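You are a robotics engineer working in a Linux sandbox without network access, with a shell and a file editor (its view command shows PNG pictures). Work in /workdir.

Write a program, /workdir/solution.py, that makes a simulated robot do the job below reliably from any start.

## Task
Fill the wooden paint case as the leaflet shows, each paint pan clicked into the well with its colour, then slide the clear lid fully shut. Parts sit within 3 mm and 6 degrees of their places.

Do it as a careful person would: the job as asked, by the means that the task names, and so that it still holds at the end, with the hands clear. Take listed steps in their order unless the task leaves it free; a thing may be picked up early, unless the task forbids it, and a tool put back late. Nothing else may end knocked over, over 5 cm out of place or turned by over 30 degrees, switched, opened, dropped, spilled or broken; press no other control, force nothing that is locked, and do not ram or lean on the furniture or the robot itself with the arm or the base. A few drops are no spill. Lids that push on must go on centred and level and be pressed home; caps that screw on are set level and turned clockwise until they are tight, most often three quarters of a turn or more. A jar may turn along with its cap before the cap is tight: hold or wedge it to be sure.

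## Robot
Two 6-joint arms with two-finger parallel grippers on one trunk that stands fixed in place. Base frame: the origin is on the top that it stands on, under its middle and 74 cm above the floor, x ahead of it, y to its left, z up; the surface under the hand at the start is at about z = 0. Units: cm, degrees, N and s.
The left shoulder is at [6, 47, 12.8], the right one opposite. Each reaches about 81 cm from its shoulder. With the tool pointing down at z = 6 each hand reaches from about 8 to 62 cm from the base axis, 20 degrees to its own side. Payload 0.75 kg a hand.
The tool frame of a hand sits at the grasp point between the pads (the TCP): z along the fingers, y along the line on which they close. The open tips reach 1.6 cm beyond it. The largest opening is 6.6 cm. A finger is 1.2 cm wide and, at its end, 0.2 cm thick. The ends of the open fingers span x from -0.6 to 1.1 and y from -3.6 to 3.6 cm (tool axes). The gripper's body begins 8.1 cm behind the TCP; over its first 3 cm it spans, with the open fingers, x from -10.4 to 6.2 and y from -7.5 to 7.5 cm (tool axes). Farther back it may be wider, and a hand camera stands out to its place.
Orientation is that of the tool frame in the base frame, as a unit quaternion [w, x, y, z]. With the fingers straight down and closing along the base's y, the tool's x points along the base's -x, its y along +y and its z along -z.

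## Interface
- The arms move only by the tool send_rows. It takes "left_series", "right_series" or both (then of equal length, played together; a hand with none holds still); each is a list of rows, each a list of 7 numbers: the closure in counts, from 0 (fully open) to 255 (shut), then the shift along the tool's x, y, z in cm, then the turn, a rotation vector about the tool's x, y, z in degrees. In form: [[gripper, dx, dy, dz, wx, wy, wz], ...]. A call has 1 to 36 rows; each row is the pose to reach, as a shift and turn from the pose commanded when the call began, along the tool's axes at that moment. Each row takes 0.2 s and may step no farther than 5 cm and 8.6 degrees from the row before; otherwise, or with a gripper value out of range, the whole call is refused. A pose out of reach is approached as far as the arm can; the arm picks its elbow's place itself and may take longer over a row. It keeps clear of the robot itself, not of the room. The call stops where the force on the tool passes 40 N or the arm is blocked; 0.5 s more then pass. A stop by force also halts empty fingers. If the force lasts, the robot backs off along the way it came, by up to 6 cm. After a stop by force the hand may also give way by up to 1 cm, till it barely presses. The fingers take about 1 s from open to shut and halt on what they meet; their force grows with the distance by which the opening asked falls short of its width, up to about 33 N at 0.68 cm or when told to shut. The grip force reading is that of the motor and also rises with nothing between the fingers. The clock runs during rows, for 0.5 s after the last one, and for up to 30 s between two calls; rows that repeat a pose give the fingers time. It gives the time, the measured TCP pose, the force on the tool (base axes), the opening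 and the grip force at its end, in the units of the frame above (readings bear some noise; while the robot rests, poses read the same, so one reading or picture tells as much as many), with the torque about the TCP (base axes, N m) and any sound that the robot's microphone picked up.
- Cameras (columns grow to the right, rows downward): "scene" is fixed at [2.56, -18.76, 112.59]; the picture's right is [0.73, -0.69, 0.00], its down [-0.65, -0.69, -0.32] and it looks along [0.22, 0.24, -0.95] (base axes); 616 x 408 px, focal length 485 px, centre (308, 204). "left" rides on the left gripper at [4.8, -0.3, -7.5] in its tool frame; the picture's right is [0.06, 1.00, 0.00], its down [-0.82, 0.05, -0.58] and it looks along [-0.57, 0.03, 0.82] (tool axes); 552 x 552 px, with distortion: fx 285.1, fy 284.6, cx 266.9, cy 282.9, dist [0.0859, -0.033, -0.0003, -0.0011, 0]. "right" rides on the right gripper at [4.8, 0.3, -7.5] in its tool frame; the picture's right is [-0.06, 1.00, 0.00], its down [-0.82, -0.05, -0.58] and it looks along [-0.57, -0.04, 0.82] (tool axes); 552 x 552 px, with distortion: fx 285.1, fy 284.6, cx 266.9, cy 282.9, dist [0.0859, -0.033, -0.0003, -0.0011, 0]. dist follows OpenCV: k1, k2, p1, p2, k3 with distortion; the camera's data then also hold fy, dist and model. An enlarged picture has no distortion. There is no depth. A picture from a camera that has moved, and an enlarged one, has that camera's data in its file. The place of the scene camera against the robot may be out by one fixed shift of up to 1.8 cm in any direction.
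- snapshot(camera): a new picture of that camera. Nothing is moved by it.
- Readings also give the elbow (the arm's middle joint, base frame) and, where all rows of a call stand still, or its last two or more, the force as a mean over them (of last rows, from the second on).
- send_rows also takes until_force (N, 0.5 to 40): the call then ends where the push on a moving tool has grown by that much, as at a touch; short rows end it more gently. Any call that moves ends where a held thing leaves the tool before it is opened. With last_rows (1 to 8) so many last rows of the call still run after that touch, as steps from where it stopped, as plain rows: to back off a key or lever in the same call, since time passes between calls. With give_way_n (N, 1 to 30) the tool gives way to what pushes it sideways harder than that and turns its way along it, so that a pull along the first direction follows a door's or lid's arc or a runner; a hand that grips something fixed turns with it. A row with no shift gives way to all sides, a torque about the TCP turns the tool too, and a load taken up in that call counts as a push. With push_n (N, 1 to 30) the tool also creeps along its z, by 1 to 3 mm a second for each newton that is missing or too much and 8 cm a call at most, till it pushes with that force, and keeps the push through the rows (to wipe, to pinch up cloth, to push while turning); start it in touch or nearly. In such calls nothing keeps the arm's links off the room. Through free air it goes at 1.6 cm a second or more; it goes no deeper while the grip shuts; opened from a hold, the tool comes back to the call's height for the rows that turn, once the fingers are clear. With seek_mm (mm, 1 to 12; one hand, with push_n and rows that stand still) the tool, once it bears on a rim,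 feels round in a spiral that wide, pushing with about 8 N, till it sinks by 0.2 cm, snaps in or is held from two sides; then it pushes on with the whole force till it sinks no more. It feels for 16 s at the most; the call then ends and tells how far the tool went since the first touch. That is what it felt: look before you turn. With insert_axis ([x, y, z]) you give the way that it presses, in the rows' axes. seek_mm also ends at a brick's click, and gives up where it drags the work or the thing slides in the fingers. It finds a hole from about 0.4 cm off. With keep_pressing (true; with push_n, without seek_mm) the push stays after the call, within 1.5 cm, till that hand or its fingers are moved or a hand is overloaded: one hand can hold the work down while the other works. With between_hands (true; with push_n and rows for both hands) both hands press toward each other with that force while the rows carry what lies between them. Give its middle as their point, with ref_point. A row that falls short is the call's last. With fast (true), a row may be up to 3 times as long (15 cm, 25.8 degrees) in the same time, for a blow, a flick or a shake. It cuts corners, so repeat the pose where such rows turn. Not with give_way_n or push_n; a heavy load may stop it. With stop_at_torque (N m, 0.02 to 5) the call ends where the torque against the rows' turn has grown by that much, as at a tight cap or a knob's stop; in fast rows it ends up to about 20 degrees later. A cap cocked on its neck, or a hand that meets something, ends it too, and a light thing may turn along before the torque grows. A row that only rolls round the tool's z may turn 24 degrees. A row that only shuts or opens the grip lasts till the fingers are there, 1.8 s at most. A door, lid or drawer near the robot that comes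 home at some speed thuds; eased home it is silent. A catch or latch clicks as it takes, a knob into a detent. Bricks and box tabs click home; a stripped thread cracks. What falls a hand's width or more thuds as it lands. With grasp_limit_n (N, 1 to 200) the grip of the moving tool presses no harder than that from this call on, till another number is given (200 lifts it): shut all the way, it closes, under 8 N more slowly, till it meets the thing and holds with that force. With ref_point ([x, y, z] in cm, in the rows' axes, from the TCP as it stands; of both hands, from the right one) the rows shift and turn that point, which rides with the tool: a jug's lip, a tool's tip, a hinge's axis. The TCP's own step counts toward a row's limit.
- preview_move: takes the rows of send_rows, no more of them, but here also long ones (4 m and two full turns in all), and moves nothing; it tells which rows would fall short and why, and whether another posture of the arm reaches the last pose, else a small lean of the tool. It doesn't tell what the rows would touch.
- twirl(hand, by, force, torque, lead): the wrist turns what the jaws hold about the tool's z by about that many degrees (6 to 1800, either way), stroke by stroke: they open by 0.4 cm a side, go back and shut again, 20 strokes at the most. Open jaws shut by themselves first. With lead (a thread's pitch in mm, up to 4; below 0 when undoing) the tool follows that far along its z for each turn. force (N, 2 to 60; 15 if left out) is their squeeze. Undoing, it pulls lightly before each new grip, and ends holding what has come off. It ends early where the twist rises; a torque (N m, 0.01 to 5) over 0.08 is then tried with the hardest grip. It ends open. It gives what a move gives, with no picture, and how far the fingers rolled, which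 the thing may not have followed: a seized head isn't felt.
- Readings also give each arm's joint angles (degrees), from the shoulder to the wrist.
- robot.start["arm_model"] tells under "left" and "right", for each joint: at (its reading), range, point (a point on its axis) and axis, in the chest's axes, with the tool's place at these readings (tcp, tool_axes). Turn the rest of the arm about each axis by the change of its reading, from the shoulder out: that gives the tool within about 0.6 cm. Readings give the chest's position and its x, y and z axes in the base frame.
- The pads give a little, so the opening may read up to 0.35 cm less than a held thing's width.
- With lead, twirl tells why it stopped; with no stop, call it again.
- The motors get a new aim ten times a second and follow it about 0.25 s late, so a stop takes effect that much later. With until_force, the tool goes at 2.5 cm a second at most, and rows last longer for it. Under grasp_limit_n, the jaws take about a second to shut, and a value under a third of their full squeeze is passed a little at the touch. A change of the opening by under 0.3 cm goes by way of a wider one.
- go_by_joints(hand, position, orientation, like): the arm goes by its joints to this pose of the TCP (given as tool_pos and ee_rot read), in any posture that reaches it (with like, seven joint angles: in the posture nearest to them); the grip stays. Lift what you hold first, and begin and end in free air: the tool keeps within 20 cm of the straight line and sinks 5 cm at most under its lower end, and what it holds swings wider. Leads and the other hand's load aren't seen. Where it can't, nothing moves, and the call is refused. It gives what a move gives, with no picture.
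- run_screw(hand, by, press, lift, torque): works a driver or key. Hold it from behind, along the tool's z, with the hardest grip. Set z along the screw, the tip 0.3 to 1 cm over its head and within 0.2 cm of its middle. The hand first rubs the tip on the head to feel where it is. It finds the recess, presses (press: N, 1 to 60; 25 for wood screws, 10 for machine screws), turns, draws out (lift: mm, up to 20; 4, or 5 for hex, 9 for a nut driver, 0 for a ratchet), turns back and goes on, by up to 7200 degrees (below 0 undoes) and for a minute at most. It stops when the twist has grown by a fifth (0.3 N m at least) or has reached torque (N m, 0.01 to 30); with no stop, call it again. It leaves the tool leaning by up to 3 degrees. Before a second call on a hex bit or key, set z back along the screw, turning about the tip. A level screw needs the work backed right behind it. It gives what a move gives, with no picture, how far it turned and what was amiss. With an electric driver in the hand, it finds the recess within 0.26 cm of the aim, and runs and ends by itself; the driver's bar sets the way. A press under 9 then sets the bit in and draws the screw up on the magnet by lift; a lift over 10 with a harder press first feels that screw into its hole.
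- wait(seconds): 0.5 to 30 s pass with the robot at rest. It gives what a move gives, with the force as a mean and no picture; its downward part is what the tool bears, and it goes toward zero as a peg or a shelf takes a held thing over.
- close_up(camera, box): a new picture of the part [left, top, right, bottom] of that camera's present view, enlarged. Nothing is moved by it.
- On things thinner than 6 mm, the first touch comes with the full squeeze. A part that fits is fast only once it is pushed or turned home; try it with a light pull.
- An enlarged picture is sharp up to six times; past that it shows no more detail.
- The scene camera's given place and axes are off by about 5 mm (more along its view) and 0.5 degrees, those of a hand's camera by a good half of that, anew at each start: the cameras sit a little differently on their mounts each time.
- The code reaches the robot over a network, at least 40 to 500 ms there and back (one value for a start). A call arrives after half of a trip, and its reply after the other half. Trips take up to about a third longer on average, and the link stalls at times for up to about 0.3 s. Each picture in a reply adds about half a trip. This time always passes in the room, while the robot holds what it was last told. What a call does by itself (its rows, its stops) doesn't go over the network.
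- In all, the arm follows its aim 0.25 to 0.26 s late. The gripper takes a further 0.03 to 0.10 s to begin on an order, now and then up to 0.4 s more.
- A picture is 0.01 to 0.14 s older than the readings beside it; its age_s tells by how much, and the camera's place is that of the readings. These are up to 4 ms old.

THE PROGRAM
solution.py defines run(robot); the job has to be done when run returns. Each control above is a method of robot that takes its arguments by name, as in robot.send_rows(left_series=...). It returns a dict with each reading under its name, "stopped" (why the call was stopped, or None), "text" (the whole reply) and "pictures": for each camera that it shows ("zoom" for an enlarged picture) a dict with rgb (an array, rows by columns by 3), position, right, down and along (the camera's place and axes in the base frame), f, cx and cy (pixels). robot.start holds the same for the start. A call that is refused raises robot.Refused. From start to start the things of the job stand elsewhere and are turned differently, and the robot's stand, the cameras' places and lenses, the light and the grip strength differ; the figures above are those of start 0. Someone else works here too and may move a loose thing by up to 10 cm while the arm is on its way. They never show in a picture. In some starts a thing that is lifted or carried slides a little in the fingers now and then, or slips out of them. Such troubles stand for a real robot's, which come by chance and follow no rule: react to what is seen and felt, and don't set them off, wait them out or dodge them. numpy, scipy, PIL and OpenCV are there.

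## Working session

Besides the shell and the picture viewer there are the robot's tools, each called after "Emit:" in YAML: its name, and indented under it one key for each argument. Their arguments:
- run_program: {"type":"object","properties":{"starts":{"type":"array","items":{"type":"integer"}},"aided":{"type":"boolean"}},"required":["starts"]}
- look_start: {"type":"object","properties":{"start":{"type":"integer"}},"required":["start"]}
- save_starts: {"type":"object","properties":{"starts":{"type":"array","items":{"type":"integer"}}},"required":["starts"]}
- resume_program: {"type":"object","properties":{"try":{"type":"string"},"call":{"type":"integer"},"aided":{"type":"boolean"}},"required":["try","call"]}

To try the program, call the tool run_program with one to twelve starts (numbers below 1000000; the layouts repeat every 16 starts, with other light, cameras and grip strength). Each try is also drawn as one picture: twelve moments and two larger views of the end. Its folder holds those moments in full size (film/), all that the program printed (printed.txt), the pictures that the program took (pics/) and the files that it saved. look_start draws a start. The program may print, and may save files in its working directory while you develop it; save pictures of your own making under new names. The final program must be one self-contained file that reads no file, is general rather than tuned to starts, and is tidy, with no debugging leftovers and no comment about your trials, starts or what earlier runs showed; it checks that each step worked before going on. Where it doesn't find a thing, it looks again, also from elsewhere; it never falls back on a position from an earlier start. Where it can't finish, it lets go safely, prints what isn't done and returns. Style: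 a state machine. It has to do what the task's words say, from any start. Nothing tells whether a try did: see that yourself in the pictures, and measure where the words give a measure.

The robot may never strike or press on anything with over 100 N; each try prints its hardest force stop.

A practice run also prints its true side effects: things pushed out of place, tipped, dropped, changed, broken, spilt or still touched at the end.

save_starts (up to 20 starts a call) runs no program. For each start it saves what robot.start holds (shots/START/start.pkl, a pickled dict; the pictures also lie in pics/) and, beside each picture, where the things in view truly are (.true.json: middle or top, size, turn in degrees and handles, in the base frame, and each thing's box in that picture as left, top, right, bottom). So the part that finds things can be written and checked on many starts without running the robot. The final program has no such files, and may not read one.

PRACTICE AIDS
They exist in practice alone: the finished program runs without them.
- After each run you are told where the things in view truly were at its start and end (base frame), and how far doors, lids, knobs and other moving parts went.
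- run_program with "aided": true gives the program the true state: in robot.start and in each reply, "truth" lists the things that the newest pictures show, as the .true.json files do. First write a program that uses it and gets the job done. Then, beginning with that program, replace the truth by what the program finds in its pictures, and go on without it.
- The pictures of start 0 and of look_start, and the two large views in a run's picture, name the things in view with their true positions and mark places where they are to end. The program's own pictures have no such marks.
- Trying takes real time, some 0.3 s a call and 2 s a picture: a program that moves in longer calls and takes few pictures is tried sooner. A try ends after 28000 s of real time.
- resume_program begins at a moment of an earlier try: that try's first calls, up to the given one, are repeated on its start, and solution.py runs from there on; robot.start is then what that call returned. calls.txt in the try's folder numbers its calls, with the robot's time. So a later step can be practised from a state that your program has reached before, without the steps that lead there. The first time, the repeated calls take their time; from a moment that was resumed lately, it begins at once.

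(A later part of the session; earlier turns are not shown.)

```bash
cd /workdir && cat src/40_find.py; dev/build.sh dev/spy.py dev/go.py
```

```text
# ---------------------------------------------------------------------------------------------
# Finding things in a picture
# ---------------------------------------------------------------------------------------------

LEVEL = [0.8, 0.8, 0.06, 0.2, 0.2, 6]
ASKEW = [0.8, 0.8, 0.4, 8, 8, 6]


def fallen_pans(view, colour, posture, floor, covers):
    """Rough poses of a pan that shows its white outside, with their x toward the paint."""
    outline, top = FALLEN_PAN[posture]
    paint = [view.on_plane(blob.pixel, floor + outline[0, 2])[0]
             for blob in view.patches(view.mask(*PAINT[colour]), least=4)]
    for T in view.find_outline(outline, floor, covers, 0.3):
        if view.is_white(T[:3, 3] + top * UP):
            shows_paint = any(norm(place[:2] - T[:2, 3]) < 1.8 for place in paint)
            yield T if shows_paint == (apply(inv(T), view.eye)[0] > 0) else T @ flat(0, 0, 180)


def guesses_for(view, name, floor, covers):
    """Rough poses of a part, were it to stand at height floor."""
    if name == "palette":
        return view.find_outline(PALETTE_RIM, floor, covers, 0.3)[:3]
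    if name == "lid":
        found = view.find_outline(LID_FRAME, floor, covers, 0.2)[:2]
        return found + [T @ flat(0.65, 0, 180) for T in found]
    part, _, posture = name.partition(" ")
    if posture and part in WELLS:
        return list(itertools.islice(fallen_pans(view, part, posture, floor, covers), 4))
    colour, z, lengths, widths = dict(
        eraser=(PINK, 1.0, (3.4, 6.2), (1.5, 4.2)),
        brush=(PAINT["red"], 0.6, (7.5, 12.5), (0.6, 2.2))).get(
        part, (PAINT.get(part), PAINT_LEVEL, (2.2, 3.7), (1.7, 3.5)))
    guesses = []
    for blob in view.patches(view.mask(*colour), least=40):
        middle, length, width, yaw = view.footprint(blob, floor + z)
        if lengths[0] < length < lengths[1] and widths[0] < width < widths[1]:
            T = flat(*middle, yaw, floor)
            if name == "brush":
                guesses += [T @ flat(0, 0, flip) @ flat(-1.65, 0) for flip in (0, 180)]
            else:
                guesses += [T, T @ flat(0, 0, 90)] if part == "eraser" else [T]
    return guesses


def spot(view, name, covers, floor=0.0):
    """The best fit of a part that stands on the table, or lies at about the height floor, or None."""
    edges, least, best = SHAPES[name].edges, 0.85 if floor and name in TURNS else 0.68, None
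    for guess in guesses_for(view, name, floor, covers):
        distance = norm(guess[:3, 3] - view.eye)
        if distance < 60 and view.sees(apply(guess, edges(apply(inv(guess), view.eye))[:, :3]), covers).mean() > 0.5:
            fit = view.fit(edges, guess, ASKEW if floor else LEVEL, np.clip(200 / distance, 5, 14), covers)
            if fit.score > least and (best is None or fit.score * fit.count > best.score * best.count):
                best = fit
    return best


def righted(name, T):
    """The level pose that has the part's grip where the pose T has it."""
    grip, level = SHAPES[name].grips[0], levelled(T)
    point = (grip.x, grip.y, grip.tips)
    return raised(pose(apply(T, point) - apply(level, point)) @ level, max(0.0, 0.05 - T[2, 3]))


def locate(view, shapes, scene):
    """Which of a part's shapes lies on the table, or else on or against something, and its level pose."""
    walls = [] if "lid" in shapes else case_solids(scene.case)
    others = [solid.at(T).grown(0.3) for name, T in scene.loose.items() for solid in SHAPES[name].solids]
    for floors, covers in (([0.0], scene.covers()), ([0.7, TRAY_TOP, GROOVE_FLOOR], scene.fixtures + walls)):
        found = []
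        for name in shapes:
            hiding = covers + (others if name in TURNS else [])
            fits = list(filter(None, (spot(view, name, hiding, floor) for floor in floors)))
            if fits:
                fit = max(fits, key=lambda fit: fit.score * fit.count)
                place = righted(name, fit.pose) if floors[0] else levelled(fit.pose)
                found.append((fit.score + 0.05 * (name in PARTS), name, place))
                log('   locate', name, floors, untwist(fit.pose), round(fit.score, 2), fit.count)  #dev
        if found:
            return max(found, key=lambda option: option[0])[1:]
    return None, None


def seated(view, case, name):
    """Whether the view shows the part in its place in the case."""
    part = PARTS[name]
    seat = case @ part.seat
    covers = [] if name == "lid" else case_solids(case)
    level = view.fit(part.edges, seat, [0.4, 0.3, 0.02, 0.2, 0.2, 3], 8, covers)
    error, rise = untwist(inv(seat) @ level.pose), 0.0
    if name in ("palette", "eraser"):
        tilted = view.fit(part.edges, level.pose, [0.4, 0.3, 0.3, 5, 5, 3], 6, covers)
        points = part.solids[0].points
        rise = (apply(inv(seat) @ tilted.pose, points) - points)[:, 2].max()
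    log('seated', name, error, round(level.score, 2), level.count, 'rise', round(rise, 2))  #dev
    return level.score > 0.7 and math.hypot(norm(error[:2]) / 0.25, max(rise, 0) / 0.22) < 1 and abs(error[5]) < 3.5


def spot_leaflet(views):
    """Pose of the leaflet, from the coloured discs printed on it."""
    found = [guess for view in views for guess in view.constellation(LEAFLET_MARKS, 0.12)[:1]
             if guess[0] >= 5]
    if not found:
        return None
    most = max(hits for hits, _ in found)
    return flat(*np.median([(*T[:2, 3], yaw_of(T)) for hits, T in found if hits >= most - 2], axis=0))


def spot_carton(views, covers):
    """Pose of the stock carton: where its outline covers the most cardboard and the least else."""
    step, maps, seeds = 6, [], []
    for view in views:
        pixels = np.mgrid[:view.size[1]:step, :view.size[0]:step][::-1].reshape(2, -1).T
        places = view.on_plane(pixels, 0.0)
        usable = view.sees(places, covers, 1.0) & (norm(places - view.eye, axis=1) < 120)
        brown = view.mask(*CARDBOARD)[::step, ::step].astype(np.uint8)
        brown = cv2.morphologyEx(brown, cv2.MORPH_OPEN, np.ones((5, 5), np.uint8))
        maps.append(usable.reshape(brown.shape) * (2.0 * brown - 1))
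        seeds += list(view.on_plane(pixels, 6.0)[maps[-1].ravel() > 0][::60, :2])

    def match(x):
        total, points = 0, apply(flat(*x), CARTON.points)
        for view, votes in zip(views, maps):
            if apply(view.back, points)[:, 2].min() > 3:
                outline = cv2.convexHull((view.project(points) / step).round().astype(np.int32))
                total += (cv2.fillConvexPoly(np.zeros(votes.shape), outline, 1) * votes).sum()
        return total

    seeds = [(*seed, 0.0) for seed in seeds if abs(seed[0]) < 75 and abs(seed[1]) < 65]
    if not seeds:
        return None
    best = np.array(max(seeds, key=match))
    for stride in (4, 4, 2, 2, 1, 1, 0.5):
        best = max((best + d * stride for d in corners((-1, 0, 1), (-1, 0, 1), (-3, 0, 3))), key=match)
    return flat(*best) if match(best) > 200 else None


def spot_case(view, filled, expected=None, loose=False, covers=()):
    """The fit of the case, looked for where it is expected and then by its coloured discs."""
    sigma = [1.5, 1.5, 2, 4, 4, 5] if loose else [0.6, 0.6, 0.07, 0.25, 0.25, 3]

    def fit_from(guess, least):
        parts = [solid.at(guess @ PARTS[name].seat).grown(-0.25) for name in filled if name != "lid"
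                 for solid in PARTS[name].solids]
        fit = view.fit(lambda eye: case_edges(eye, filled), guess, sigma, 14 if loose else 9,
                       [*covers, *parts])
        return fit if fit.score > 0.62 and fit.count > least else None

    found = None if expected is None else fit_from(expected, 50)
    for _, guess in [] if found else view.constellation(case_marks(filled), 0.25 if loose else 0.08)[:3]:
        found = found or fit_from(guess, 90)
    return found


# ---------------------------------------------------------------------------------------------
# Calibration
# ---------------------------------------------------------------------------------------------

# A camera's measured pose against the case, or against its own fingers if q is None.
Sighting = namedtuple("Sighting", "arm q camera weight")


def sighting(view, fit, q, floor):
    spread = inv(fit.weight + 1e-3 * np.eye(6)) + np.diag(np.square(floor))
    return Sighting(view.arm, q, inv(fit.pose) @ view.pose, np.linalg.cholesky(inv(spread)).T)


def finger_sighting(view):
    view.hand = []
    fit = view.fit(finger_edges, view.tool, [0.4, 0.4, 0.4, 0.3, 0.3, 0.3], 18)
    view.place()
    return [sighting(view, fit, None, [0.07] * 3 + [1.0] * 3)] if fit.score > 0.6 else []


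def calibrate(arms, sightings, case):
    """Fit the arms' calibrations and the pose of the case to the sightings.

    Gives that pose, and for each sighting whether it agrees with the result.
    """
    def errors(x):
        back, cals = inv(flat(*x[:3])), x[3:].reshape(len(arms), -1)
        rows = list(cals / CAL_SIGMA)
        for arm, q, camera, weight in sightings:
            cal = cals[arms.index(arm)]
            model = arm.mount @ twist(cal[6:12]) if q is None else back @ arm.camera(q, cal)
            rows.append(weight @ untwist(model @ inv(camera)))
        return np.concatenate(rows)

    start = np.concatenate([(*case[:2, 3], yaw_of(case)), *(arm.cal for arm in arms)])
    x = least_squares(errors, least_squares(errors, start, method="lm").x, loss="cauchy", f_scale=3).x
    for arm, cal in zip(arms, x[3:].reshape(len(arms), -1)):
        arm.cal = cal
    misses = norm(errors(x)[len(x) - 3:].reshape(-1, 6), axis=1)
    log('misses', misses.round(0))  #dev
    return flat(*x[:3]), misses < 12
```

Emit:
run_program:
  starts: [49,17,45,46,44,50,29,31]
  aided: true

```text
start 49: the program ran to its end; ended at 788 s after 472 calls; force stops 0; side effects: none; picture: runs/029_start49/film.png
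truly, at the start (base frame, cm): wooden paint case middle [36.3, -0.8, 2.2], turned -5.0 degrees; mixing palette middle [11.4, -22.6, 0.8], turned 45.0 degrees; paint brush middle [17.8, 6.7, 0.6], turned -95.0 degrees; eraser middle [18.8, -9.4, 0.8], turned 165.0 degrees; clear sliding lid middle [34.9, -31.1, 1.1], turned -137.0 degrees; yellow paint pan middle [34.1, 19.9, 0.8], turned 162.0 degrees; orange paint pan middle [31.5, 26.3, 0.8], turned -87.0 degrees; red paint pan middle [25.4, 14.4, 0.8], turned -68.0 degrees; purple paint pan middle [42.0, 37.2, 0.8], turned -133.0 degrees; blue paint pan middle [11.1, 0.8, 0.8], turned -8.0 degrees; green paint pan middle [16.2, 17.7, 0.8], turned -113.0 degrees; leaflet middle [60.8, 2.5, 13.3], turned -92.0 degrees
truly, at the end (base frame, cm): wooden paint case middle [29.3, -2.5, 2.2], turned -66.0 degrees; mixing palette middle [34.2, -8.7, 2.5], turned 114.0 degrees; paint brush middle [23.7, -1.9, 2.5], turned -66.0 degrees; eraser middle [27.9, -11.4, 2.5], turned 114.0 degrees; clear sliding lid middle [29.5, -2.9, 4.5], turned -66.0 degrees; orange paint pan middle [32.4, 1.4, 2.5], turned 163.0 degrees; red paint pan middle [34.4, -3.2, 2.5], turned -152.0 degrees; purple paint pan middle [25.8, 3.9, 2.5], turned 154.0 degrees; green paint pan middle [29.8, -5.2, 2.5], turned -151.0 degrees; taped stock carton middle [63.5, -45.0, 6.5], turned -88.0 degrees
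Trouble: the brush does not sit in its place.
The case is filled and its lid is shut.

start 17: the program ran to its end; ended at 765 s after 503 calls; force stops 0; side effects: none; picture: runs/029_start17/film.png
truly, at the start (base frame, cm): wooden paint case middle [36.3, -0.8, 2.2], turned -5.0 degrees; mixing palette middle [11.4, -22.6, 0.8], turned 45.0 degrees; paint brush middle [17.8, 6.7, 0.6], turned -95.0 degrees; eraser middle [18.8, -9.4, 0.8], turned 165.0 degrees; clear sliding lid middle [34.9, -31.1, 1.1], turned -137.0 degrees; yellow paint pan middle [34.1, 19.9, 0.8], turned 162.0 degrees; orange paint pan middle [31.5, 26.3, 0.8], turned -87.0 degrees; red paint pan middle [25.4, 14.4, 0.8], turned -68.0 degrees; purple paint pan middle [42.0, 37.2, 0.8], turned -133.0 degrees; blue paint pan middle [11.1, 0.8, 0.8], turned -8.0 degrees; green paint pan middle [16.2, 17.7, 0.8], turned -113.0 degrees; leaflet middle [60.8, 2.5, 13.3], turned -92.0 degrees
truly, at the end (base frame, cm): wooden paint case middle [35.8, 8.8, 2.2], turned -76.0 degrees; mixing palette middle [39.6, 1.8, 2.5], turned 104.0 degrees; paint brush middle [30.4, 10.4, 2.5], turned -77.0 degrees; eraser middle [32.9, 0.3, 2.5], turned 104.0 degrees; clear sliding lid middle [36.0, 8.3, 4.5], turned -76.0 degrees; yellow paint pan middle [38.4, 16.9, 2.5], turned 78.0 degrees; orange paint pan middle [39.6, 12.0, 2.5], turned 149.0 degrees; red paint pan middle [40.8, 7.2, 2.5], turned -162.0 degrees; purple paint pan middle [33.5, 15.7, 2.5], turned 161.0 degrees; blue paint pan middle [34.7, 10.9, 2.5], turned -47.0 degrees; green paint pan middle [35.9, 6.0, 2.5], turned 171.0 degrees; taped stock carton middle [63.5, -45.0, 6.5], turned -88.0 degrees
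Trouble: the palette is no longer where it was seen.
Trouble: the brush does not sit in its place.
The case is filled and its lid is shut.

start 45: the program ran to its end; ended at 637 s after 473 calls; force stops 0; side effects: none; picture: runs/029_start45/film.png
truly, at the start (base frame, cm): wooden paint case middle [30.8, 10.9, 2.2], turned -4.0 degrees; mixing palette middle [7.0, -12.9, 0.8], turned 99.0 degrees; paint brush middle [10.5, 13.1, 0.6], turned 27.0 degrees; eraser middle [9.2, -1.2, 0.8], turned 98.0 degrees; clear sliding lid middle [30.0, -30.5, 1.1], turned 161.0 degrees; yellow paint pan middle [22.5, 42.9, 0.8], turned -47.0 degrees; orange paint pan middle [31.3, 37.9, 0.8], turned -150.0 degrees; purple paint pan middle [22.5, -7.3, 0.8], turned 109.0 degrees; blue paint pan middle [10.1, 22.7, 0.8], turned -1.0 degrees; green paint pan middle [37.4, 31.8, 0.8], turned 20.0 degrees; leaflet middle [55.5, 6.2, 13.3], turned -86.0 degrees
truly, at the end (base frame, cm): wooden paint case middle [26.6, 0.5, 2.2], turned -65.0 degrees; mixing palette middle [31.7, -5.7, 2.5], turned -65.0 degrees; paint brush middle [21.0, 1.0, 2.5], turned -64.0 degrees; eraser middle [25.5, -8.4, 2.5], turned 115.0 degrees; clear sliding lid middle [26.8, 0.1, 4.5], turned -65.0 degrees; yellow paint pan middle [27.5, 8.9, 2.5], turned -134.0 degrees; orange paint pan middle [29.6, 4.4, 2.5], turned 75.0 degrees; red paint pan middle [31.7, -0.1, 2.5], turned -12.0 degrees; purple paint pan middle [22.9, 6.8, 2.5], turned 114.0 degrees; blue paint pan middle [25.1, 2.3, 2.5], turned -23.0 degrees; green paint pan middle [27.2, -2.2, 2.5], turned -63.0 degrees; taped stock carton middle [58.5, -40.0, 6.5], turned -88.0 degrees; taped stock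 carton middle [58.5, -75.0, 5.5], turned -92.0 degrees
The case is filled and its lid is shut.

start 46: the program ran to its end; ended at 798 s after 560 calls; force stops 0; side effects: none; picture: runs/029_start46/film.png
truly, at the start (base frame, cm): wooden paint case middle [37.1, -5.6, 2.2], turned -75.0 degrees; mixing palette middle [22.9, -36.9, 0.8], turned 93.0 degrees; paint brush middle [18.9, -9.3, 0.6], turned -98.0 degrees; eraser middle [16.2, -24.3, 0.8], turned -20.0 degrees; clear sliding lid middle [40.0, -32.6, 1.1], turned -91.0 degrees; orange paint pan middle [17.4, 10.9, 0.8], turned 129.0 degrees; red paint pan middle [29.9, 21.0, 0.8], turned 36.0 degrees; purple paint pan middle [12.9, -7.8, 0.8], turned -143.0 degrees; blue paint pan middle [37.5, 15.3, 0.8], turned 153.0 degrees; green paint pan middle [38.0, 29.7, 0.8], turned -133.0 degrees; leaflet middle [60.2, -4.7, 13.3], turned -91.0 degrees
truly, at the end (base frame, cm): wooden paint case middle [37.0, -5.0, 2.2], turned -81.0 degrees; mixing palette middle [40.1, -12.2, 2.5], turned 99.0 degrees; paint brush middle [31.7, -2.9, 2.5], turned -81.0 degrees; eraser middle [33.4, -13.1, 2.5], turned -81.0 degrees; clear sliding lid middle [37.1, -5.4, 4.5], turned -81.0 degrees; yellow paint pan middle [40.2, 2.9, 2.5], turned 1.0 degrees; orange paint pan middle [41.0, -2.0, 2.5], turned 52.0 degrees; red paint pan middle [41.8, -7.0, 2.5], turned -40.0 degrees; purple paint pan middle [35.3, 2.2, 2.5], turned -127.0 degrees; blue paint pan middle [36.1, -2.8, 2.5], turned 127.0 degrees; green paint pan middle [36.8, -7.7, 2.5], turned 133.0 degrees; taped stock carton middle [63.5, -55.0, 6.5], turned -88.0 degrees
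Trouble: the brush does not sit in its place.
The case is filled and its lid is shut.

start 44: the program ran to its end; ended at 524 s after 376 calls; force stops 0; side effects: none; picture: runs/029_start44/film.png
truly, at the start (base frame, cm): wooden paint case middle [34.0, 4.0, 2.2], turned -90.0 degrees; mixing palette middle [4.8, -14.8, 0.8], turned 141.0 degrees; paint brush middle [23.0, -6.0, 0.6], turned -91.0 degrees; eraser middle [17.3, -7.3, 0.8], turned 34.0 degrees; clear sliding lid middle [40.8, -25.5, 1.1], turned -87.0 degrees; yellow paint pan middle [31.4, 32.7, 0.8], turned -44.0 degrees; orange paint pan middle [13.2, 9.2, 0.8], turned -142.0 degrees; red paint pan middle [30.8, 25.8, 0.8], turned -38.0 degrees; purple paint pan middle [17.6, 3.5, 0.8], turned 100.0 degrees; blue paint pan middle [46.6, 4.2, 0.8], turned -146.0 degrees; green paint pan middle [22.4, 21.3, 0.8], turned 124.0 degrees; leaflet middle [61.2, 5.2, 13.3], turned -91.0 degrees
truly, at the end (base frame, cm): wooden paint case middle [34.1, 3.2, 2.2], turned -82.0 degrees; mixing palette middle [37.0, -4.3, 2.5], turned -82.0 degrees; paint brush middle [28.9, 5.3, 2.5], turned -82.0 degrees; eraser middle [30.3, -4.9, 2.5], turned 98.0 degrees; clear sliding lid middle [34.3, 2.8, 4.5], turned -82.0 degrees; purple paint pan middle [32.6, 10.3, 2.5], turned 104.0 degrees; green paint pan middle [33.9, 0.4, 2.5], turned 145.0 degrees; taped stock carton middle [63.5, -45.0, 6.5], turned -88.0 degrees
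The case is filled and its lid is shut.

start 50: the program ran to its end; ended at 660 s after 447 calls; force stops 0; side effects: none; picture: runs/029_start50/film.png
truly, at the start (base frame, cm): wooden paint case middle [34.1, 9.2, 2.2], turned 95.0 degrees; mixing palette middle [15.4, -15.6, 0.8], turned 177.0 degrees; paint brush middle [15.7, 20.2, 0.6], turned -70.0 degrees; eraser middle [7.3, -11.7, 0.8], turned -4.0 degrees; clear sliding lid middle [34.1, -22.0, 1.1], turned -95.0 degrees; yellow paint pan middle [39.4, 32.0, 0.8], turned 88.0 degrees; orange paint pan middle [8.3, 28.9, 0.8], turned 112.0 degrees; red paint pan middle [24.3, 31.9, 0.8], turned -126.0 degrees; purple paint pan middle [36.5, 26.2, 0.8], turned -110.0 degrees; blue paint pan middle [19.3, 39.4, 0.8], turned -99.0 degrees; green paint pan middle [45.4, 25.3, 0.8], turned 59.0 degrees; leaflet middle [60.7, 9.4, 13.3], turned -92.0 degrees
truly, at the end (base frame, cm): wooden paint case middle [34.2, 9.1, 2.2], turned 95.0 degrees; mixing palette middle [31.5, 16.5, 2.5], turned 95.0 degrees; paint brush middle [39.4, 6.6, 2.5], turned 95.0 degrees; eraser middle [38.3, 17.0, 2.5], turned 95.0 degrees; clear sliding lid middle [34.1, 9.5, 4.5], turned 95.0 degrees; yellow paint pan middle [30.5, 1.4, 2.5], turned 76.0 degrees; orange paint pan middle [30.0, 6.4, 2.5], turned -173.0 degrees; red paint pan middle [29.5, 11.4, 2.5], turned -93.0 degrees; purple paint pan middle [35.5, 1.9, 2.5], turned -144.0 degrees; blue paint pan middle [35.0, 6.9, 2.5], turned -103.0 degrees; green paint pan middle [34.5, 11.8, 2.5], turned 85.0 degrees; taped stock carton middle [63.5, -40.0, 6.5], turned -88.0 degrees
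Trouble: the right arm was stopped on its way.
Trouble: the fingers did not close on the lid.
The case is filled and its lid is shut.

start 29: the program ran to its end; ended at 730 s after 513 calls; force stops 0; side effects: none; picture: runs/029_start29/film.png
truly, at the start (base frame, cm): wooden paint case middle [30.8, 10.9, 2.2], turned -4.0 degrees; mixing palette middle [7.0, -12.9, 0.8], turned 99.0 degrees; paint brush middle [10.5, 13.1, 0.6], turned 27.0 degrees; eraser middle [9.2, -1.2, 0.8], turned 98.0 degrees; clear sliding lid middle [30.0, -30.5, 1.1], turned 161.0 degrees; yellow paint pan middle [22.5, 42.9, 0.8], turned -47.0 degrees; orange paint pan middle [31.3, 37.9, 0.8], turned -150.0 degrees; purple paint pan middle [22.5, -7.3, 0.8], turned 109.0 degrees; blue paint pan middle [10.1, 22.7, 0.8], turned -1.0 degrees; green paint pan middle [37.4, 31.8, 0.8], turned 20.0 degrees; leaflet middle [55.5, 6.2, 13.3], turned -86.0 degrees; taped stock carton middle [58.5, -40.0, 6.5], turned -88.0 degrees
truly, at the end (base frame, cm): wooden paint case middle [26.3, 5.1, 2.2], turned 72.0 degrees; mixing palette middle [27.0, 13.0, 2.5], turned -108.0 degrees; paint brush middle [30.0, 0.8, 2.5], turned 72.0 degrees; eraser middle [33.4, 10.5, 2.5], turned -108.0 degrees; clear sliding lid middle [26.5, 5.5, 4.5], turned 72.0 degrees; yellow paint pan middle [19.8, -0.5, 2.5], turned -6.0 degrees; orange paint pan middle [21.4, 4.2, 2.5], turned -131.0 degrees; red paint pan middle [23.0, 9.0, 2.5], turned 125.0 degrees; purple paint pan middle [24.6, -2.1, 2.5], turned 93.0 degrees; blue paint pan middle [26.2, 2.7, 2.5], turned 113.0 degrees; green paint pan middle [27.7, 7.4, 2.5], turned 45.0 degrees; taped stock carton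 middle [58.5, -40.0, 6.5], turned -88.0 degrees
The case is filled and its lid is shut.

start 31: the program ran to its end; ended at 511 s after 387 calls; force stops 0; side effects: none; picture: runs/029_start31/film.png
truly, at the start (base frame, cm): wooden paint case middle [33.7, 4.0, 2.2], turned -91.0 degrees; mixing palette middle [18.7, -25.0, 0.8], turned -160.0 degrees; paint brush middle [20.9, 7.2, 0.6], turned -86.0 degrees; clear sliding lid middle [36.6, -22.2, 1.1], turned -94.0 degrees; yellow paint pan middle [34.9, 23.7, 0.8], turned 134.0 degrees; orange paint pan middle [24.4, 24.4, 0.8], turned -150.0 degrees; red paint pan middle [41.1, 25.9, 0.8], turned -42.0 degrees; purple paint pan middle [48.2, 32.5, 0.8], turned 148.0 degrees; blue paint pan middle [25.1, 40.6, 0.8], turned -178.0 degrees; green paint pan middle [13.0, 8.3, 0.8], turned 101.0 degrees; leaflet middle [59.4, -2.0, 13.3], turned -94.0 degrees
truly, at the end (base frame, cm): wooden paint case middle [33.7, 4.0, 2.2], turned -90.0 degrees; mixing palette middle [35.6, -3.7, 2.5], turned -90.0 degrees; paint brush middle [28.8, 7.0, 2.5], turned -90.0 degrees; eraser middle [28.7, -3.5, 2.5], turned 90.0 degrees; clear sliding lid middle [33.8, 3.5, 4.5], turned -90.0 degrees; yellow paint pan middle [38.2, 11.3, 2.5], turned 79.0 degrees; orange paint pan middle [38.1, 6.3, 2.5], turned -114.0 degrees; red paint pan middle [38.1, 1.3, 2.5], turned -39.0 degrees; purple paint pan middle [33.2, 11.3, 2.5], turned 90.0 degrees; blue paint pan middle [33.1, 6.3, 2.5], turned 152.0 degrees; green paint pan middle [33.1, 1.3, 2.5], turned 127.0 degrees; taped stock carton middle [63.5, -45.0, 6.5], turned -88.0 degrees
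Trouble: the lid is no longer where it was seen.
The case is filled and its lid is shut.
```

```bash
cd /workdir && for s in 46 44 50 29; do echo == $s; grep -n "plan \|Trouble\|seated brush" runs/029_start$s/log.txt | cut -c1-190; done
```

```text
== 46
20:98/62 plan red left 0.04 [30.51 21.14  2.35] pitch 0 width 3.2 5.2 spot [20.  4.  0.  0.  0.  0.]
37:150/82 plan red right 0.28 [20.17  4.09  2.35] pitch 0 width 3.2 5.2 spot False
67:190/110 plan orange right 1.42 [17.81 11.05  2.5 ] pitch 12 width 3.2 5.2 spot False
100:229/140 plan yellow left 1.67 [ 7.31 13.53  2.35] pitch 0 width 3.2 5.2 spot False
131:269/169 plan green left 0.03 [38.23 30.07  2.35] pitch 0 width 3.2 5.2 spot [20.  4.  0.  0.  0.  0.]
148:295/188 plan green right 0.02 [20.09  4.1   2.35] pitch 0 width 3.2 5.2 spot False
182:338/220 plan blue left 1.35 [37.91 15.73  2.5 ] pitch 12 width 3.2 5.2 spot False
215:378/251 plan purple left 0.67 [13.38 -7.9   2.35] pitch 0 width 3.2 5.2 spot False
320:535/367 plan palette right 0.41 [ 23.36 -36.48   2.2 ] pitch 0 width 0.3 2.3 spot False
349:569/392 plan eraser right 1.86 [ 17.03 -24.41   2.3 ] pitch 0 width 2.0 4.0 spot False
377:598/415 plan case right 0.16 [29.7  -7.62  4.3 ] pitch 0 width 1.0 2.4 spot [ 37.51  -5.44   0.     0.     0.   -89.39]
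401:626/432 plan brush right 0.17 [19.59 -8.8   1.88] pitch 0 width 1.2 3.2 spot False
436:662/468 seated brush [-0.32 -0.08 -0.   -0.    0.01 -0.05] 0.97 126 rise 0.0
448:665/470 seated brush [-0.39 -0.09 -0.01 -0.01 -0.03 -0.06] 0.96 129 rise 0.0
450:677/474 seated brush [-0.28 -0.13 -0.   -0.01  0.02 -0.32] 0.97 131 rise 0.0
451:Trouble: the brush does not sit in its place.
461:684/478 plan brush left 2.51 [31.92 -2.34  4.16] pitch 0 width 1.2 2.2 spot [ 20.  -4.   0.  -0.  -0. -90.]
479:711/498 plan brush left 1.16 [20.01 -4.04  2.03] pitch 12 width 1.2 3.2 spot False
500:732/518 seated brush [-0.03 -0.03 -0.   -0.   -0.02 -0.14] 1.0 123 rise 0.0
512:737/520 seated brush [-0.03 -0.07 -0.   -0.01  0.04 -0.19] 0.99 133 rise 0.0
515:737/520 plan lid right 0.14 [ 40.65 -42.41   2.15] pitch 0 width 1.6 3.6 spot False
== 44
20:99/62 plan red left 1.16 [30.72 25.69  2.5 ] pitch 12 width 3.2 5.2 spot False
50:154/90 plan orange left 0.2 [13.16  9.04  2.35] pitch 0 width 3.2 5.2 spot False
80:187/117 plan yellow left 1.53 [31.6  32.54  2.35] pitch 0 width 3.2 5.2 spot False
112:221/146 plan green left 0.05 [22.43 20.99  2.35] pitch 0 width 3.2 5.2 spot False
145:256/176 plan blue left 2.19 [46.04  4.19  2.42] pitch -12 width 3.2 5.2 spot False
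177:296/206 plan purple left 0.19 [17.5   3.31  2.35] pitch 0 width 3.2 5.2 spot False
211:330/237 plan palette right 0.55 [  4.9  -14.93   2.2 ] pitch 0 width 0.3 2.3 spot False
240:366/262 plan eraser right 1.66 [17.35 -7.09  2.3 ] pitch 0 width 2.0 4.0 spot False
277:399/291 plan case left 0.09 [25.83  3.59  4.3 ] pitch 0 width 1.0 2.4 spot [ 33.93   3.96   0.     0.     0.   -75.17]
301:429/308 plan brush left 2.33 [22.89 -6.15  1.88] pitch 0 width 1.2 3.2 spot False
329:463/335 seated brush [ 0.04  0.02 -0.   -0.   -0.01  0.14] 0.98 128 rise 0.0
333:466/337 seated brush [ 0.03  0.03 -0.01 -0.01  0.03  0.12] 0.93 121 rise 0.0
344:466/337 plan lid right 1.27 [ 41.13 -35.59   2.3 ] pitch 12 width 1.6 3.6 spot False
== 50
20:99/62 plan red left 0.17 [24.98 31.77  2.35] pitch 0 width 3.2 5.2 spot False
51:154/91 plan orange left 0.34 [ 8.72 28.69  2.35] pitch 0 width 3.2 5.2 spot False
84:191/121 plan yellow left 1.65 [40.05 31.87  2.35] pitch 0 width 3.2 5.2 spot False
117:228/151 plan green left 0.16 [45.89 25.25  2.35] pitch 0 width 3.2 5.2 spot False
148:262/179 plan blue left 0.32 [19.98 39.21  2.35] pitch 0 width 3.2 5.2 spot False
180:300/208 plan purple left 0.35 [37.06 26.13  2.35] pitch 0 width 3.2 5.2 spot False
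211:333/236 plan palette right 0.49 [ 16.13 -15.69   2.2 ] pitch 0 width 0.3 2.3 spot [20.  0.  0.  0.  0.  0.]
228:362/256 plan palette left 0.36 [20.29  0.16  2.2 ] pitch 0 width 0.3 2.3 spot False
253:393/277 plan eraser right 0.54 [  7.62 -11.56   2.3 ] pitch 0 width 2.0 4.0 spot [20.  0.  0.  0.  0.  0.]
269:433/298 plan eraser left 1.75 [20.18  0.03  2.3 ] pitch 0 width 2.0 4.0 spot False
307:473/329 plan brush left 0.49 [16.18 20.01  1.88] pitch 0 width 1.2 3.2 spot False
333:505/354 seated brush [-0.11 -0.04 -0.01 -0.    0.02 -0.02] 1.0 127 rise 0.0
344:510/356 seated brush [-0.18 -0.09 -0.    0.01  0.01  0.06] 0.95 127 rise 0.0
348:510/356 plan lid right 0.58 [ 33.58 -31.93   2.15] pitch 0 width 1.6 3.6 spot [ 24. -16.   0.   0.   0. 135.]
357:Trouble: the right arm was stopped on its way.
367:543/375 plan lid right 1.59 [ 35.85 -13.28   2.22] pitch -12 width 1.6 3.6 spot [ 16. -12.   0.   0.   0.  45.]
374:Trouble: the fingers did not close on the lid.
384:564/389 plan lid right 1.42 [ 33.7  -31.89   2.3 ] pitch 12 width 1.6 3.6 spot [ 16. -12.   0.   0.   0.  45.]
401:595/409 plan lid left 0.94 [23.15 -5.06  2.15] pitch 0 width 1.6 3.6 spot False
== 29
20:95/62 plan red left 0.04 [18.88 30.71  2.35] pitch 0 width 3.2 5.2 spot False
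52:155/92 plan orange left 0.31 [31.46 37.86  2.35] pitch 0 width 3.2 5.2 spot False
85:189/122 plan yellow left 1.74 [22.69 42.91  2.35] pitch 0 width 3.2 5.2 spot False
114:220/148 plan green left 0.03 [37.5  31.81  2.35] pitch 0 width 3.2 5.2 spot False
143:251/174 plan blue left 0.11 [ 9.91 22.63  2.35] pitch 0 width 3.2 5.2 spot False
178:287/206 plan purple right 1.32 [22.22 -7.23  2.5 ] pitch 12 width 3.2 5.2 spot False
211:329/237 plan palette right 1.81 [  6.96 -12.65   2.3 ] pitch 0 width 4.0 6.0 spot [ 24. -12.   0.   0.   0. 135.]
228:353/256 plan palette right 0.31 [ 23.82 -11.74   2.2 ] pitch 0 width 0.3 2.3 spot [ 16. -12.   0.   0.   0.  90.]
244:378/274 plan palette left 1.91 [ 16.08 -11.76   2.35] pitch 12 width 0.3 2.3 spot False
296:426/316 plan case left 0.03 [19.09  5.05  4.3 ] pitch 0 width 1.0 2.4 spot [26.22  4.96  0.    0.    0.    8.33]
318:446/331 plan eraser right 4.02 [ 9.69 -0.88  2.37] pitch -24 width 4.2 6.2 spot [36. -8.  0.  0.  0. 45.]
336:484/352 plan eraser right 3.13 [35.98 -7.93  2.45] pitch 12 width 2.0 4.0 spot False
365:511/376 plan case right 0.18 [29.38 -2.49  4.3 ] pitch 0 width 1.0 2.4 spot [23.65  5.43  0.    0.    0.   54.52]
389:540/393 plan case left 0.22 [16.31  0.99  4.3 ] pitch 0 width 1.0 2.4 spot [25.82  6.76  0.    0.    0.   70.02]
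412:573/409 plan case left 0.15 [19.01  9.41  4.3 ] pitch 0 width 1.0 2.4 spot [26.23  5.75  0.    0.    0.   78.14]
436:596/425 plan brush left 0.82 [10.46 13.24  1.88] pitch 0 width 1.2 3.2 spot False
460:623/448 seated brush [-0.02  0.09 -0.   -0.01 -0.   -0.18] 1.0 131 rise 0.0
469:628/450 seated brush [-0.09  0.02 -0.01  0.01 -0.01 -0.  ] 0.96 127 rise 0.0
475:628/450 plan lid right 0.3 [ 20.4  -27.     2.15] pitch 0 width 1.6 3.6 spot [ 16. -20.   0.   0.   0.  90.]
492:666/470 plan lid left 3.08 [15.95 -9.92  2.3 ] pitch 12 width 1.6 3.6 spot False
```

```bash
cd /workdir && sed -n 401,452p runs/029_start46/log.txt | cut -c1-200; echo; sed -n 345,402p runs/029_start50/log.txt | cut -c1-200; sed -n 360,376p runs/029_start50/calls.txt | cut -c1-300
```

```text
626/432 plan brush right 0.17 [19.59 -8.8   1.88] pitch 0 width 1.2 3.2 spot False
628/433 STATE grasp brush
628/434 part [ 0.14 -0.11 -0.08 -0.    0.06 -0.07] 0.96 117
632/436    lower [ 0.06  0.06  0.54  0.07 -0.12 -0.16] -0.1
632/437    lower [-0.01  0.04  0.22 -0.15  0.13  0.32] -0.4
633/438    lower [-0.    0.05 -0.01 -0.48  0.16 -0.  ] -2.0
635/439 grasped [ 0.01  0.07  0.01 -0.48  0.16 -0.  ] 1.11
636/440 STATE carry brush
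639/442 held [ 0.23 -0.01 -0.11  0.15 -1.18 -0.2 ] 0.97 75 1
639/442 case (array([ 0.01, -0.06, -0.04,  0.21,  0.04, -0.2 ]), np.float64(0.88), 100)
639/442 STATE insert brush
641/444 held [ 0.05  0.   -0.03  0.26 -0.35 -0.05] 0.95 73 1
641/444 case (array([-0.04,  0.03, -0.03,  0.17,  0.11,  0.3 ]), np.float64(0.79), 59)
643/446    lower [ 0.06 -0.16 -0.05  0.15 -0.08 -0.37] -15.3
643/446    line [ 0.02 -0.23  0.   -0.24  0.15 -0.37] 0.4
644/447    line [-0.11  0.01  0.    0.43  0.49  0.25] 0.35
644/448    line [0.01 0.06 0.   0.54 0.25 0.26] 0.34
645/449    line [0.01 0.06 0.   0.54 0.25 0.26] 0.34
646/450    line [0.03 0.04 0.   0.55 0.09 0.42] 0.35
647/451    lower [-0.06 -0.1   0.38  0.03  0.48  0.34] -1.1
648/452    lower [ 0.05  0.06  0.18  0.29  0.26 -0.07] -0.5
649/453    lower [ 0.11  0.03  0.16 -0.16 -0.26 -0.21] 0.2
650/454    lower [ 0.11  0.01  0.11 -0.26 -0.02 -0.22] 0.2
651/455    lower [ 0.12  0.03  0.1  -0.11  0.15 -0.06] 1.3
651/456    lower [ 0.12  0.03  0.1  -0.11  0.15 -0.06] 2.4
652/457    lower [ 0.08  0.    0.11 -0.28  0.3  -0.22] 2.6
653/458    lower [ 0.08 -0.02  0.11 -0.76  0.11 -0.12] 1.8
654/459    lower [ 0.07 -0.    0.11 -0.76  0.27 -0.05] 2.0
655/460    lower [ 0.08 -0.    0.11 -0.76  0.27 -0.05] 3.0
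656/461    lower [ 0.09  0.03  0.12 -0.96  0.74 -0.06] 0.4
657/462    lower [ 0.09  0.04  0.12 -0.97  0.74  0.19] 1.5
658/463 left 0 0.12412298248384035 [ 0.09  0.04  0.12 -1.1   0.41 -0.37]
659/464 STATE check brush
662/467 case (array([ 0.01, -0.01, -0.03,  0.18,  0.09, -0.1 ]), np.float64(0.92), 282)
662/468    truth brush [-0.42 -0.06  2.5 ] yaw 0.0 tilt 36 [1.7, 3.4] case [37.0, -5.0, 2.2] -81.0 0
662/468 seated brush [-0.32 -0.08 -0.   -0.    0.01 -0.05] 0.97 126 rise 0.0
662/468 STATE choose brush
662/468 STATE inspect brush
665/470 case (array([-0.  ,  0.04,  0.  ,  0.15,  0.  ,  0.02]), np.float64(0.86), 498)
665/470 seated yellow [ 0.02 -0.02 -0.   -0.03 -0.03  0.  ] 1.0 48 rise 0.0
665/470 seated green [ 0.   -0.01 -0.01 -0.03 -0.02  0.  ] 1.0 48 rise 0.0
665/470 seated purple [ 0.02 -0.01 -0.   -0.02 -0.04  0.  ] 1.0 46 rise 0.0
665/470 seated eraser [-0.02  0.08  0.   -0.   -0.    0.07] 1.0 18 rise 0.01
665/470 seated red [ 0.   -0.02 -0.   -0.04 -0.01  0.  ] 1.0 48 rise 0.0
665/470 seated blue [ 0.01 -0.01 -0.   -0.02 -0.03  0.  ] 1.0 48 rise 0.0
665/470 seated orange [ 0.01 -0.01 -0.   -0.03 -0.02  0.  ] 1.0 48 rise 0.0
665/470 seated palette [-0.08  0.02 -0.   -0.02 -0.02  0.13] 0.97 184 rise 0.03
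665/470 seated brush [-0.39 -0.09 -0.01 -0.01 -0.03 -0.06] 0.96 129 rise 0.0
677/474 case (array([-0.01, -0.1 ,  0.01, -0.01, -0.07, -0.11]), np.float64(0.91), 537)
677/474 seated brush [-0.28 -0.13 -0.   -0.01  0.02 -0.32] 0.97 131 rise 0.0
Trouble: the brush does not sit in its place.
677/474 STATE recover brush

510/356 seated yellow [ 0.02 -0.    0.   -0.    0.01 -0.  ] 1.0 48 rise 0.0
510/356 STATE choose brush
510/356 STATE approach lid
510/356 plan lid right 0.58 [ 33.58 -31.93   2.15] pitch 0 width 1.6 3.6 spot [ 24. -16.   0.   0.   0. 135.]
522/359 STATE grasp lid
522/360 part [-0.2   0.1  -0.03 -0.03 -0.11 -0.16] 0.92 177
525/362    lower [ 0.09 -0.01  0.52  0.11 -0.07  0.08] -0.4
526/363    lower [ 0.01 -0.03  0.16 -0.09  0.4  -0.37] -1.9
526/364    lower [ 0.07  0.03  0.07 -0.43  0.07  0.09] -0.1
528/365 grasped [ 0.08  0.08  0.03 -0.32  0.07  0.21] 1.53
530/366 STATE set_down lid
531/367    >> ['stopped in row 1 (right hand): the held thing left the tool; the commanded pose is now the measured one']
Trouble: the right arm was stopped on its way.
531/367 STATE recover lid
537/372 STATE choose lid
537/372 STATE search lid
543/375 case None
543/375    locate lid [0.0] [ 34.54 -23.2    0.    -0.    -0.02  84.93] 0.91 309
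543/375 found lid [ 34.54 -23.2    0.     0.     0.    84.93]
543/375    truth lid [-31.42   2.81   1.1 ] yaw 170.0 tilt 0 [0.0, 2.1] case [34.2, 9.1, 2.2] 95.0 0
543/375 STATE choose lid
543/375 STATE approach lid
543/375 plan lid right 1.59 [ 35.85 -13.28   2.22] pitch -12 width 1.6 3.6 spot [ 16. -12.   0.   0.   0.  45.]
548/376 STATE grasp lid
548/377 part [-0.23 -0.04  0.   -0.02 -0.01  0.14] 0.61 128
551/379    lower [ 0.07  0.03  0.61 -0.21 -0.03 -0.17] -1.0
552/380    lower [-0.04  0.03  0.29 -0.27  0.44  0.3 ] -1.5
553/381    lower [-0.04 -0.05 -0.04 -0.75  0.47  0.01] -1.8
555/382 grasped [ 0.03 -0.04 -0.05 -0.64  0.35 -0.  ] 0.01
Trouble: the fingers did not close on the lid.
555/382 STATE recover lid
562/387 STATE choose lid
562/387 STATE search lid
564/389 case (array([ 0.16, -0.04,  0.01, -0.06, -0.01, -0.09]), np.float64(0.96), 163)
564/389    locate lid [0.0] [ 34.65 -21.93   0.     0.05  -0.   -95.16] 1.0 262
564/389 found lid [ 34.65 -21.93   0.    -0.    -0.   -95.16]
564/389    truth lid [-31.42   2.81   1.1 ] yaw 170.0 tilt 0 [0.0, 2.1] case [34.2, 9.1, 2.2] 95.0 0
564/389 STATE choose lid
564/389 STATE approach lid
564/389 plan lid right 1.42 [ 33.7  -31.89   2.3 ] pitch 12 width 1.6 3.6 spot [ 16. -12.   0.   0.   0.  45.]
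569/390 STATE grasp lid
569/391 part [-0.11  0.09 -0.06  0.05 -0.01  0.12] 0.86 121
572/393    lower [-0.01  0.07  0.52  0.    0.3   0.01] -2.0
573/394    lower [ 0.07  0.03  0.22 -0.31  0.33 -0.13] -2.9
574/395    lower [ 0.09  0.08  0.19 -0.21  0.32 -0.  ] 2.1
575/396    lower [ 0.05  0.02 -0.03 -0.42  0.68 -0.03] 0.6
576/397 grasped [ 0.06  0.   -0.04 -0.41  0.57 -0.14] 1.54
578/398 STATE set_down lid
586/401 held [-0.08 -0.01  0.29  1.69 -1.42 -0.19] 0.73 64 5
588/402    lower [ 0.16 -0.07  0.86  0.04 -0.22  0.09] 0.0
588/403    lower [ 0.07 -0.02  0.43 -0.24  0.03  0.03] -2.1
589/404    lower [ 0.02  0.1   0.17 -0.14 -0.01  0.03] -0.5
590/405    lower [-0.07  0.02  0.03 -0.52  0.28 -0.08] -0.7
595/409    truth lid [-20.03  20.58   1.1 ] yaw -50.0 tilt 0 [0.0, 2.1] case [34.2, 9.1, 2.2] 95.0 0
595/409 STATE choose lid
595/409 STATE approach lid
595/409 plan lid left 0.94 [23.15 -5.06  2.15] pitch 0 width 1.6 3.6 spot False
605/411 STATE grasp lid
360 521.7 s snapshot
361 523.1 s send_rows
362 524.6 s send_rows
363 525.6 s send_rows
364 526.5 s send_rows
365 528.0 s send_rows
366 529.7 s send_rows
367 530.8 s send_rows
368 531.6 s go_by_joints
369 532.5 s go_by_joints
370 533.8 s send_rows
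371 535.1 s send_rows
372 536.8 s send_rows
373 542.0 s send_rows
374 543.0 s send_rows
375 543.2 s snapshot
376 548.3 s send_rows
```

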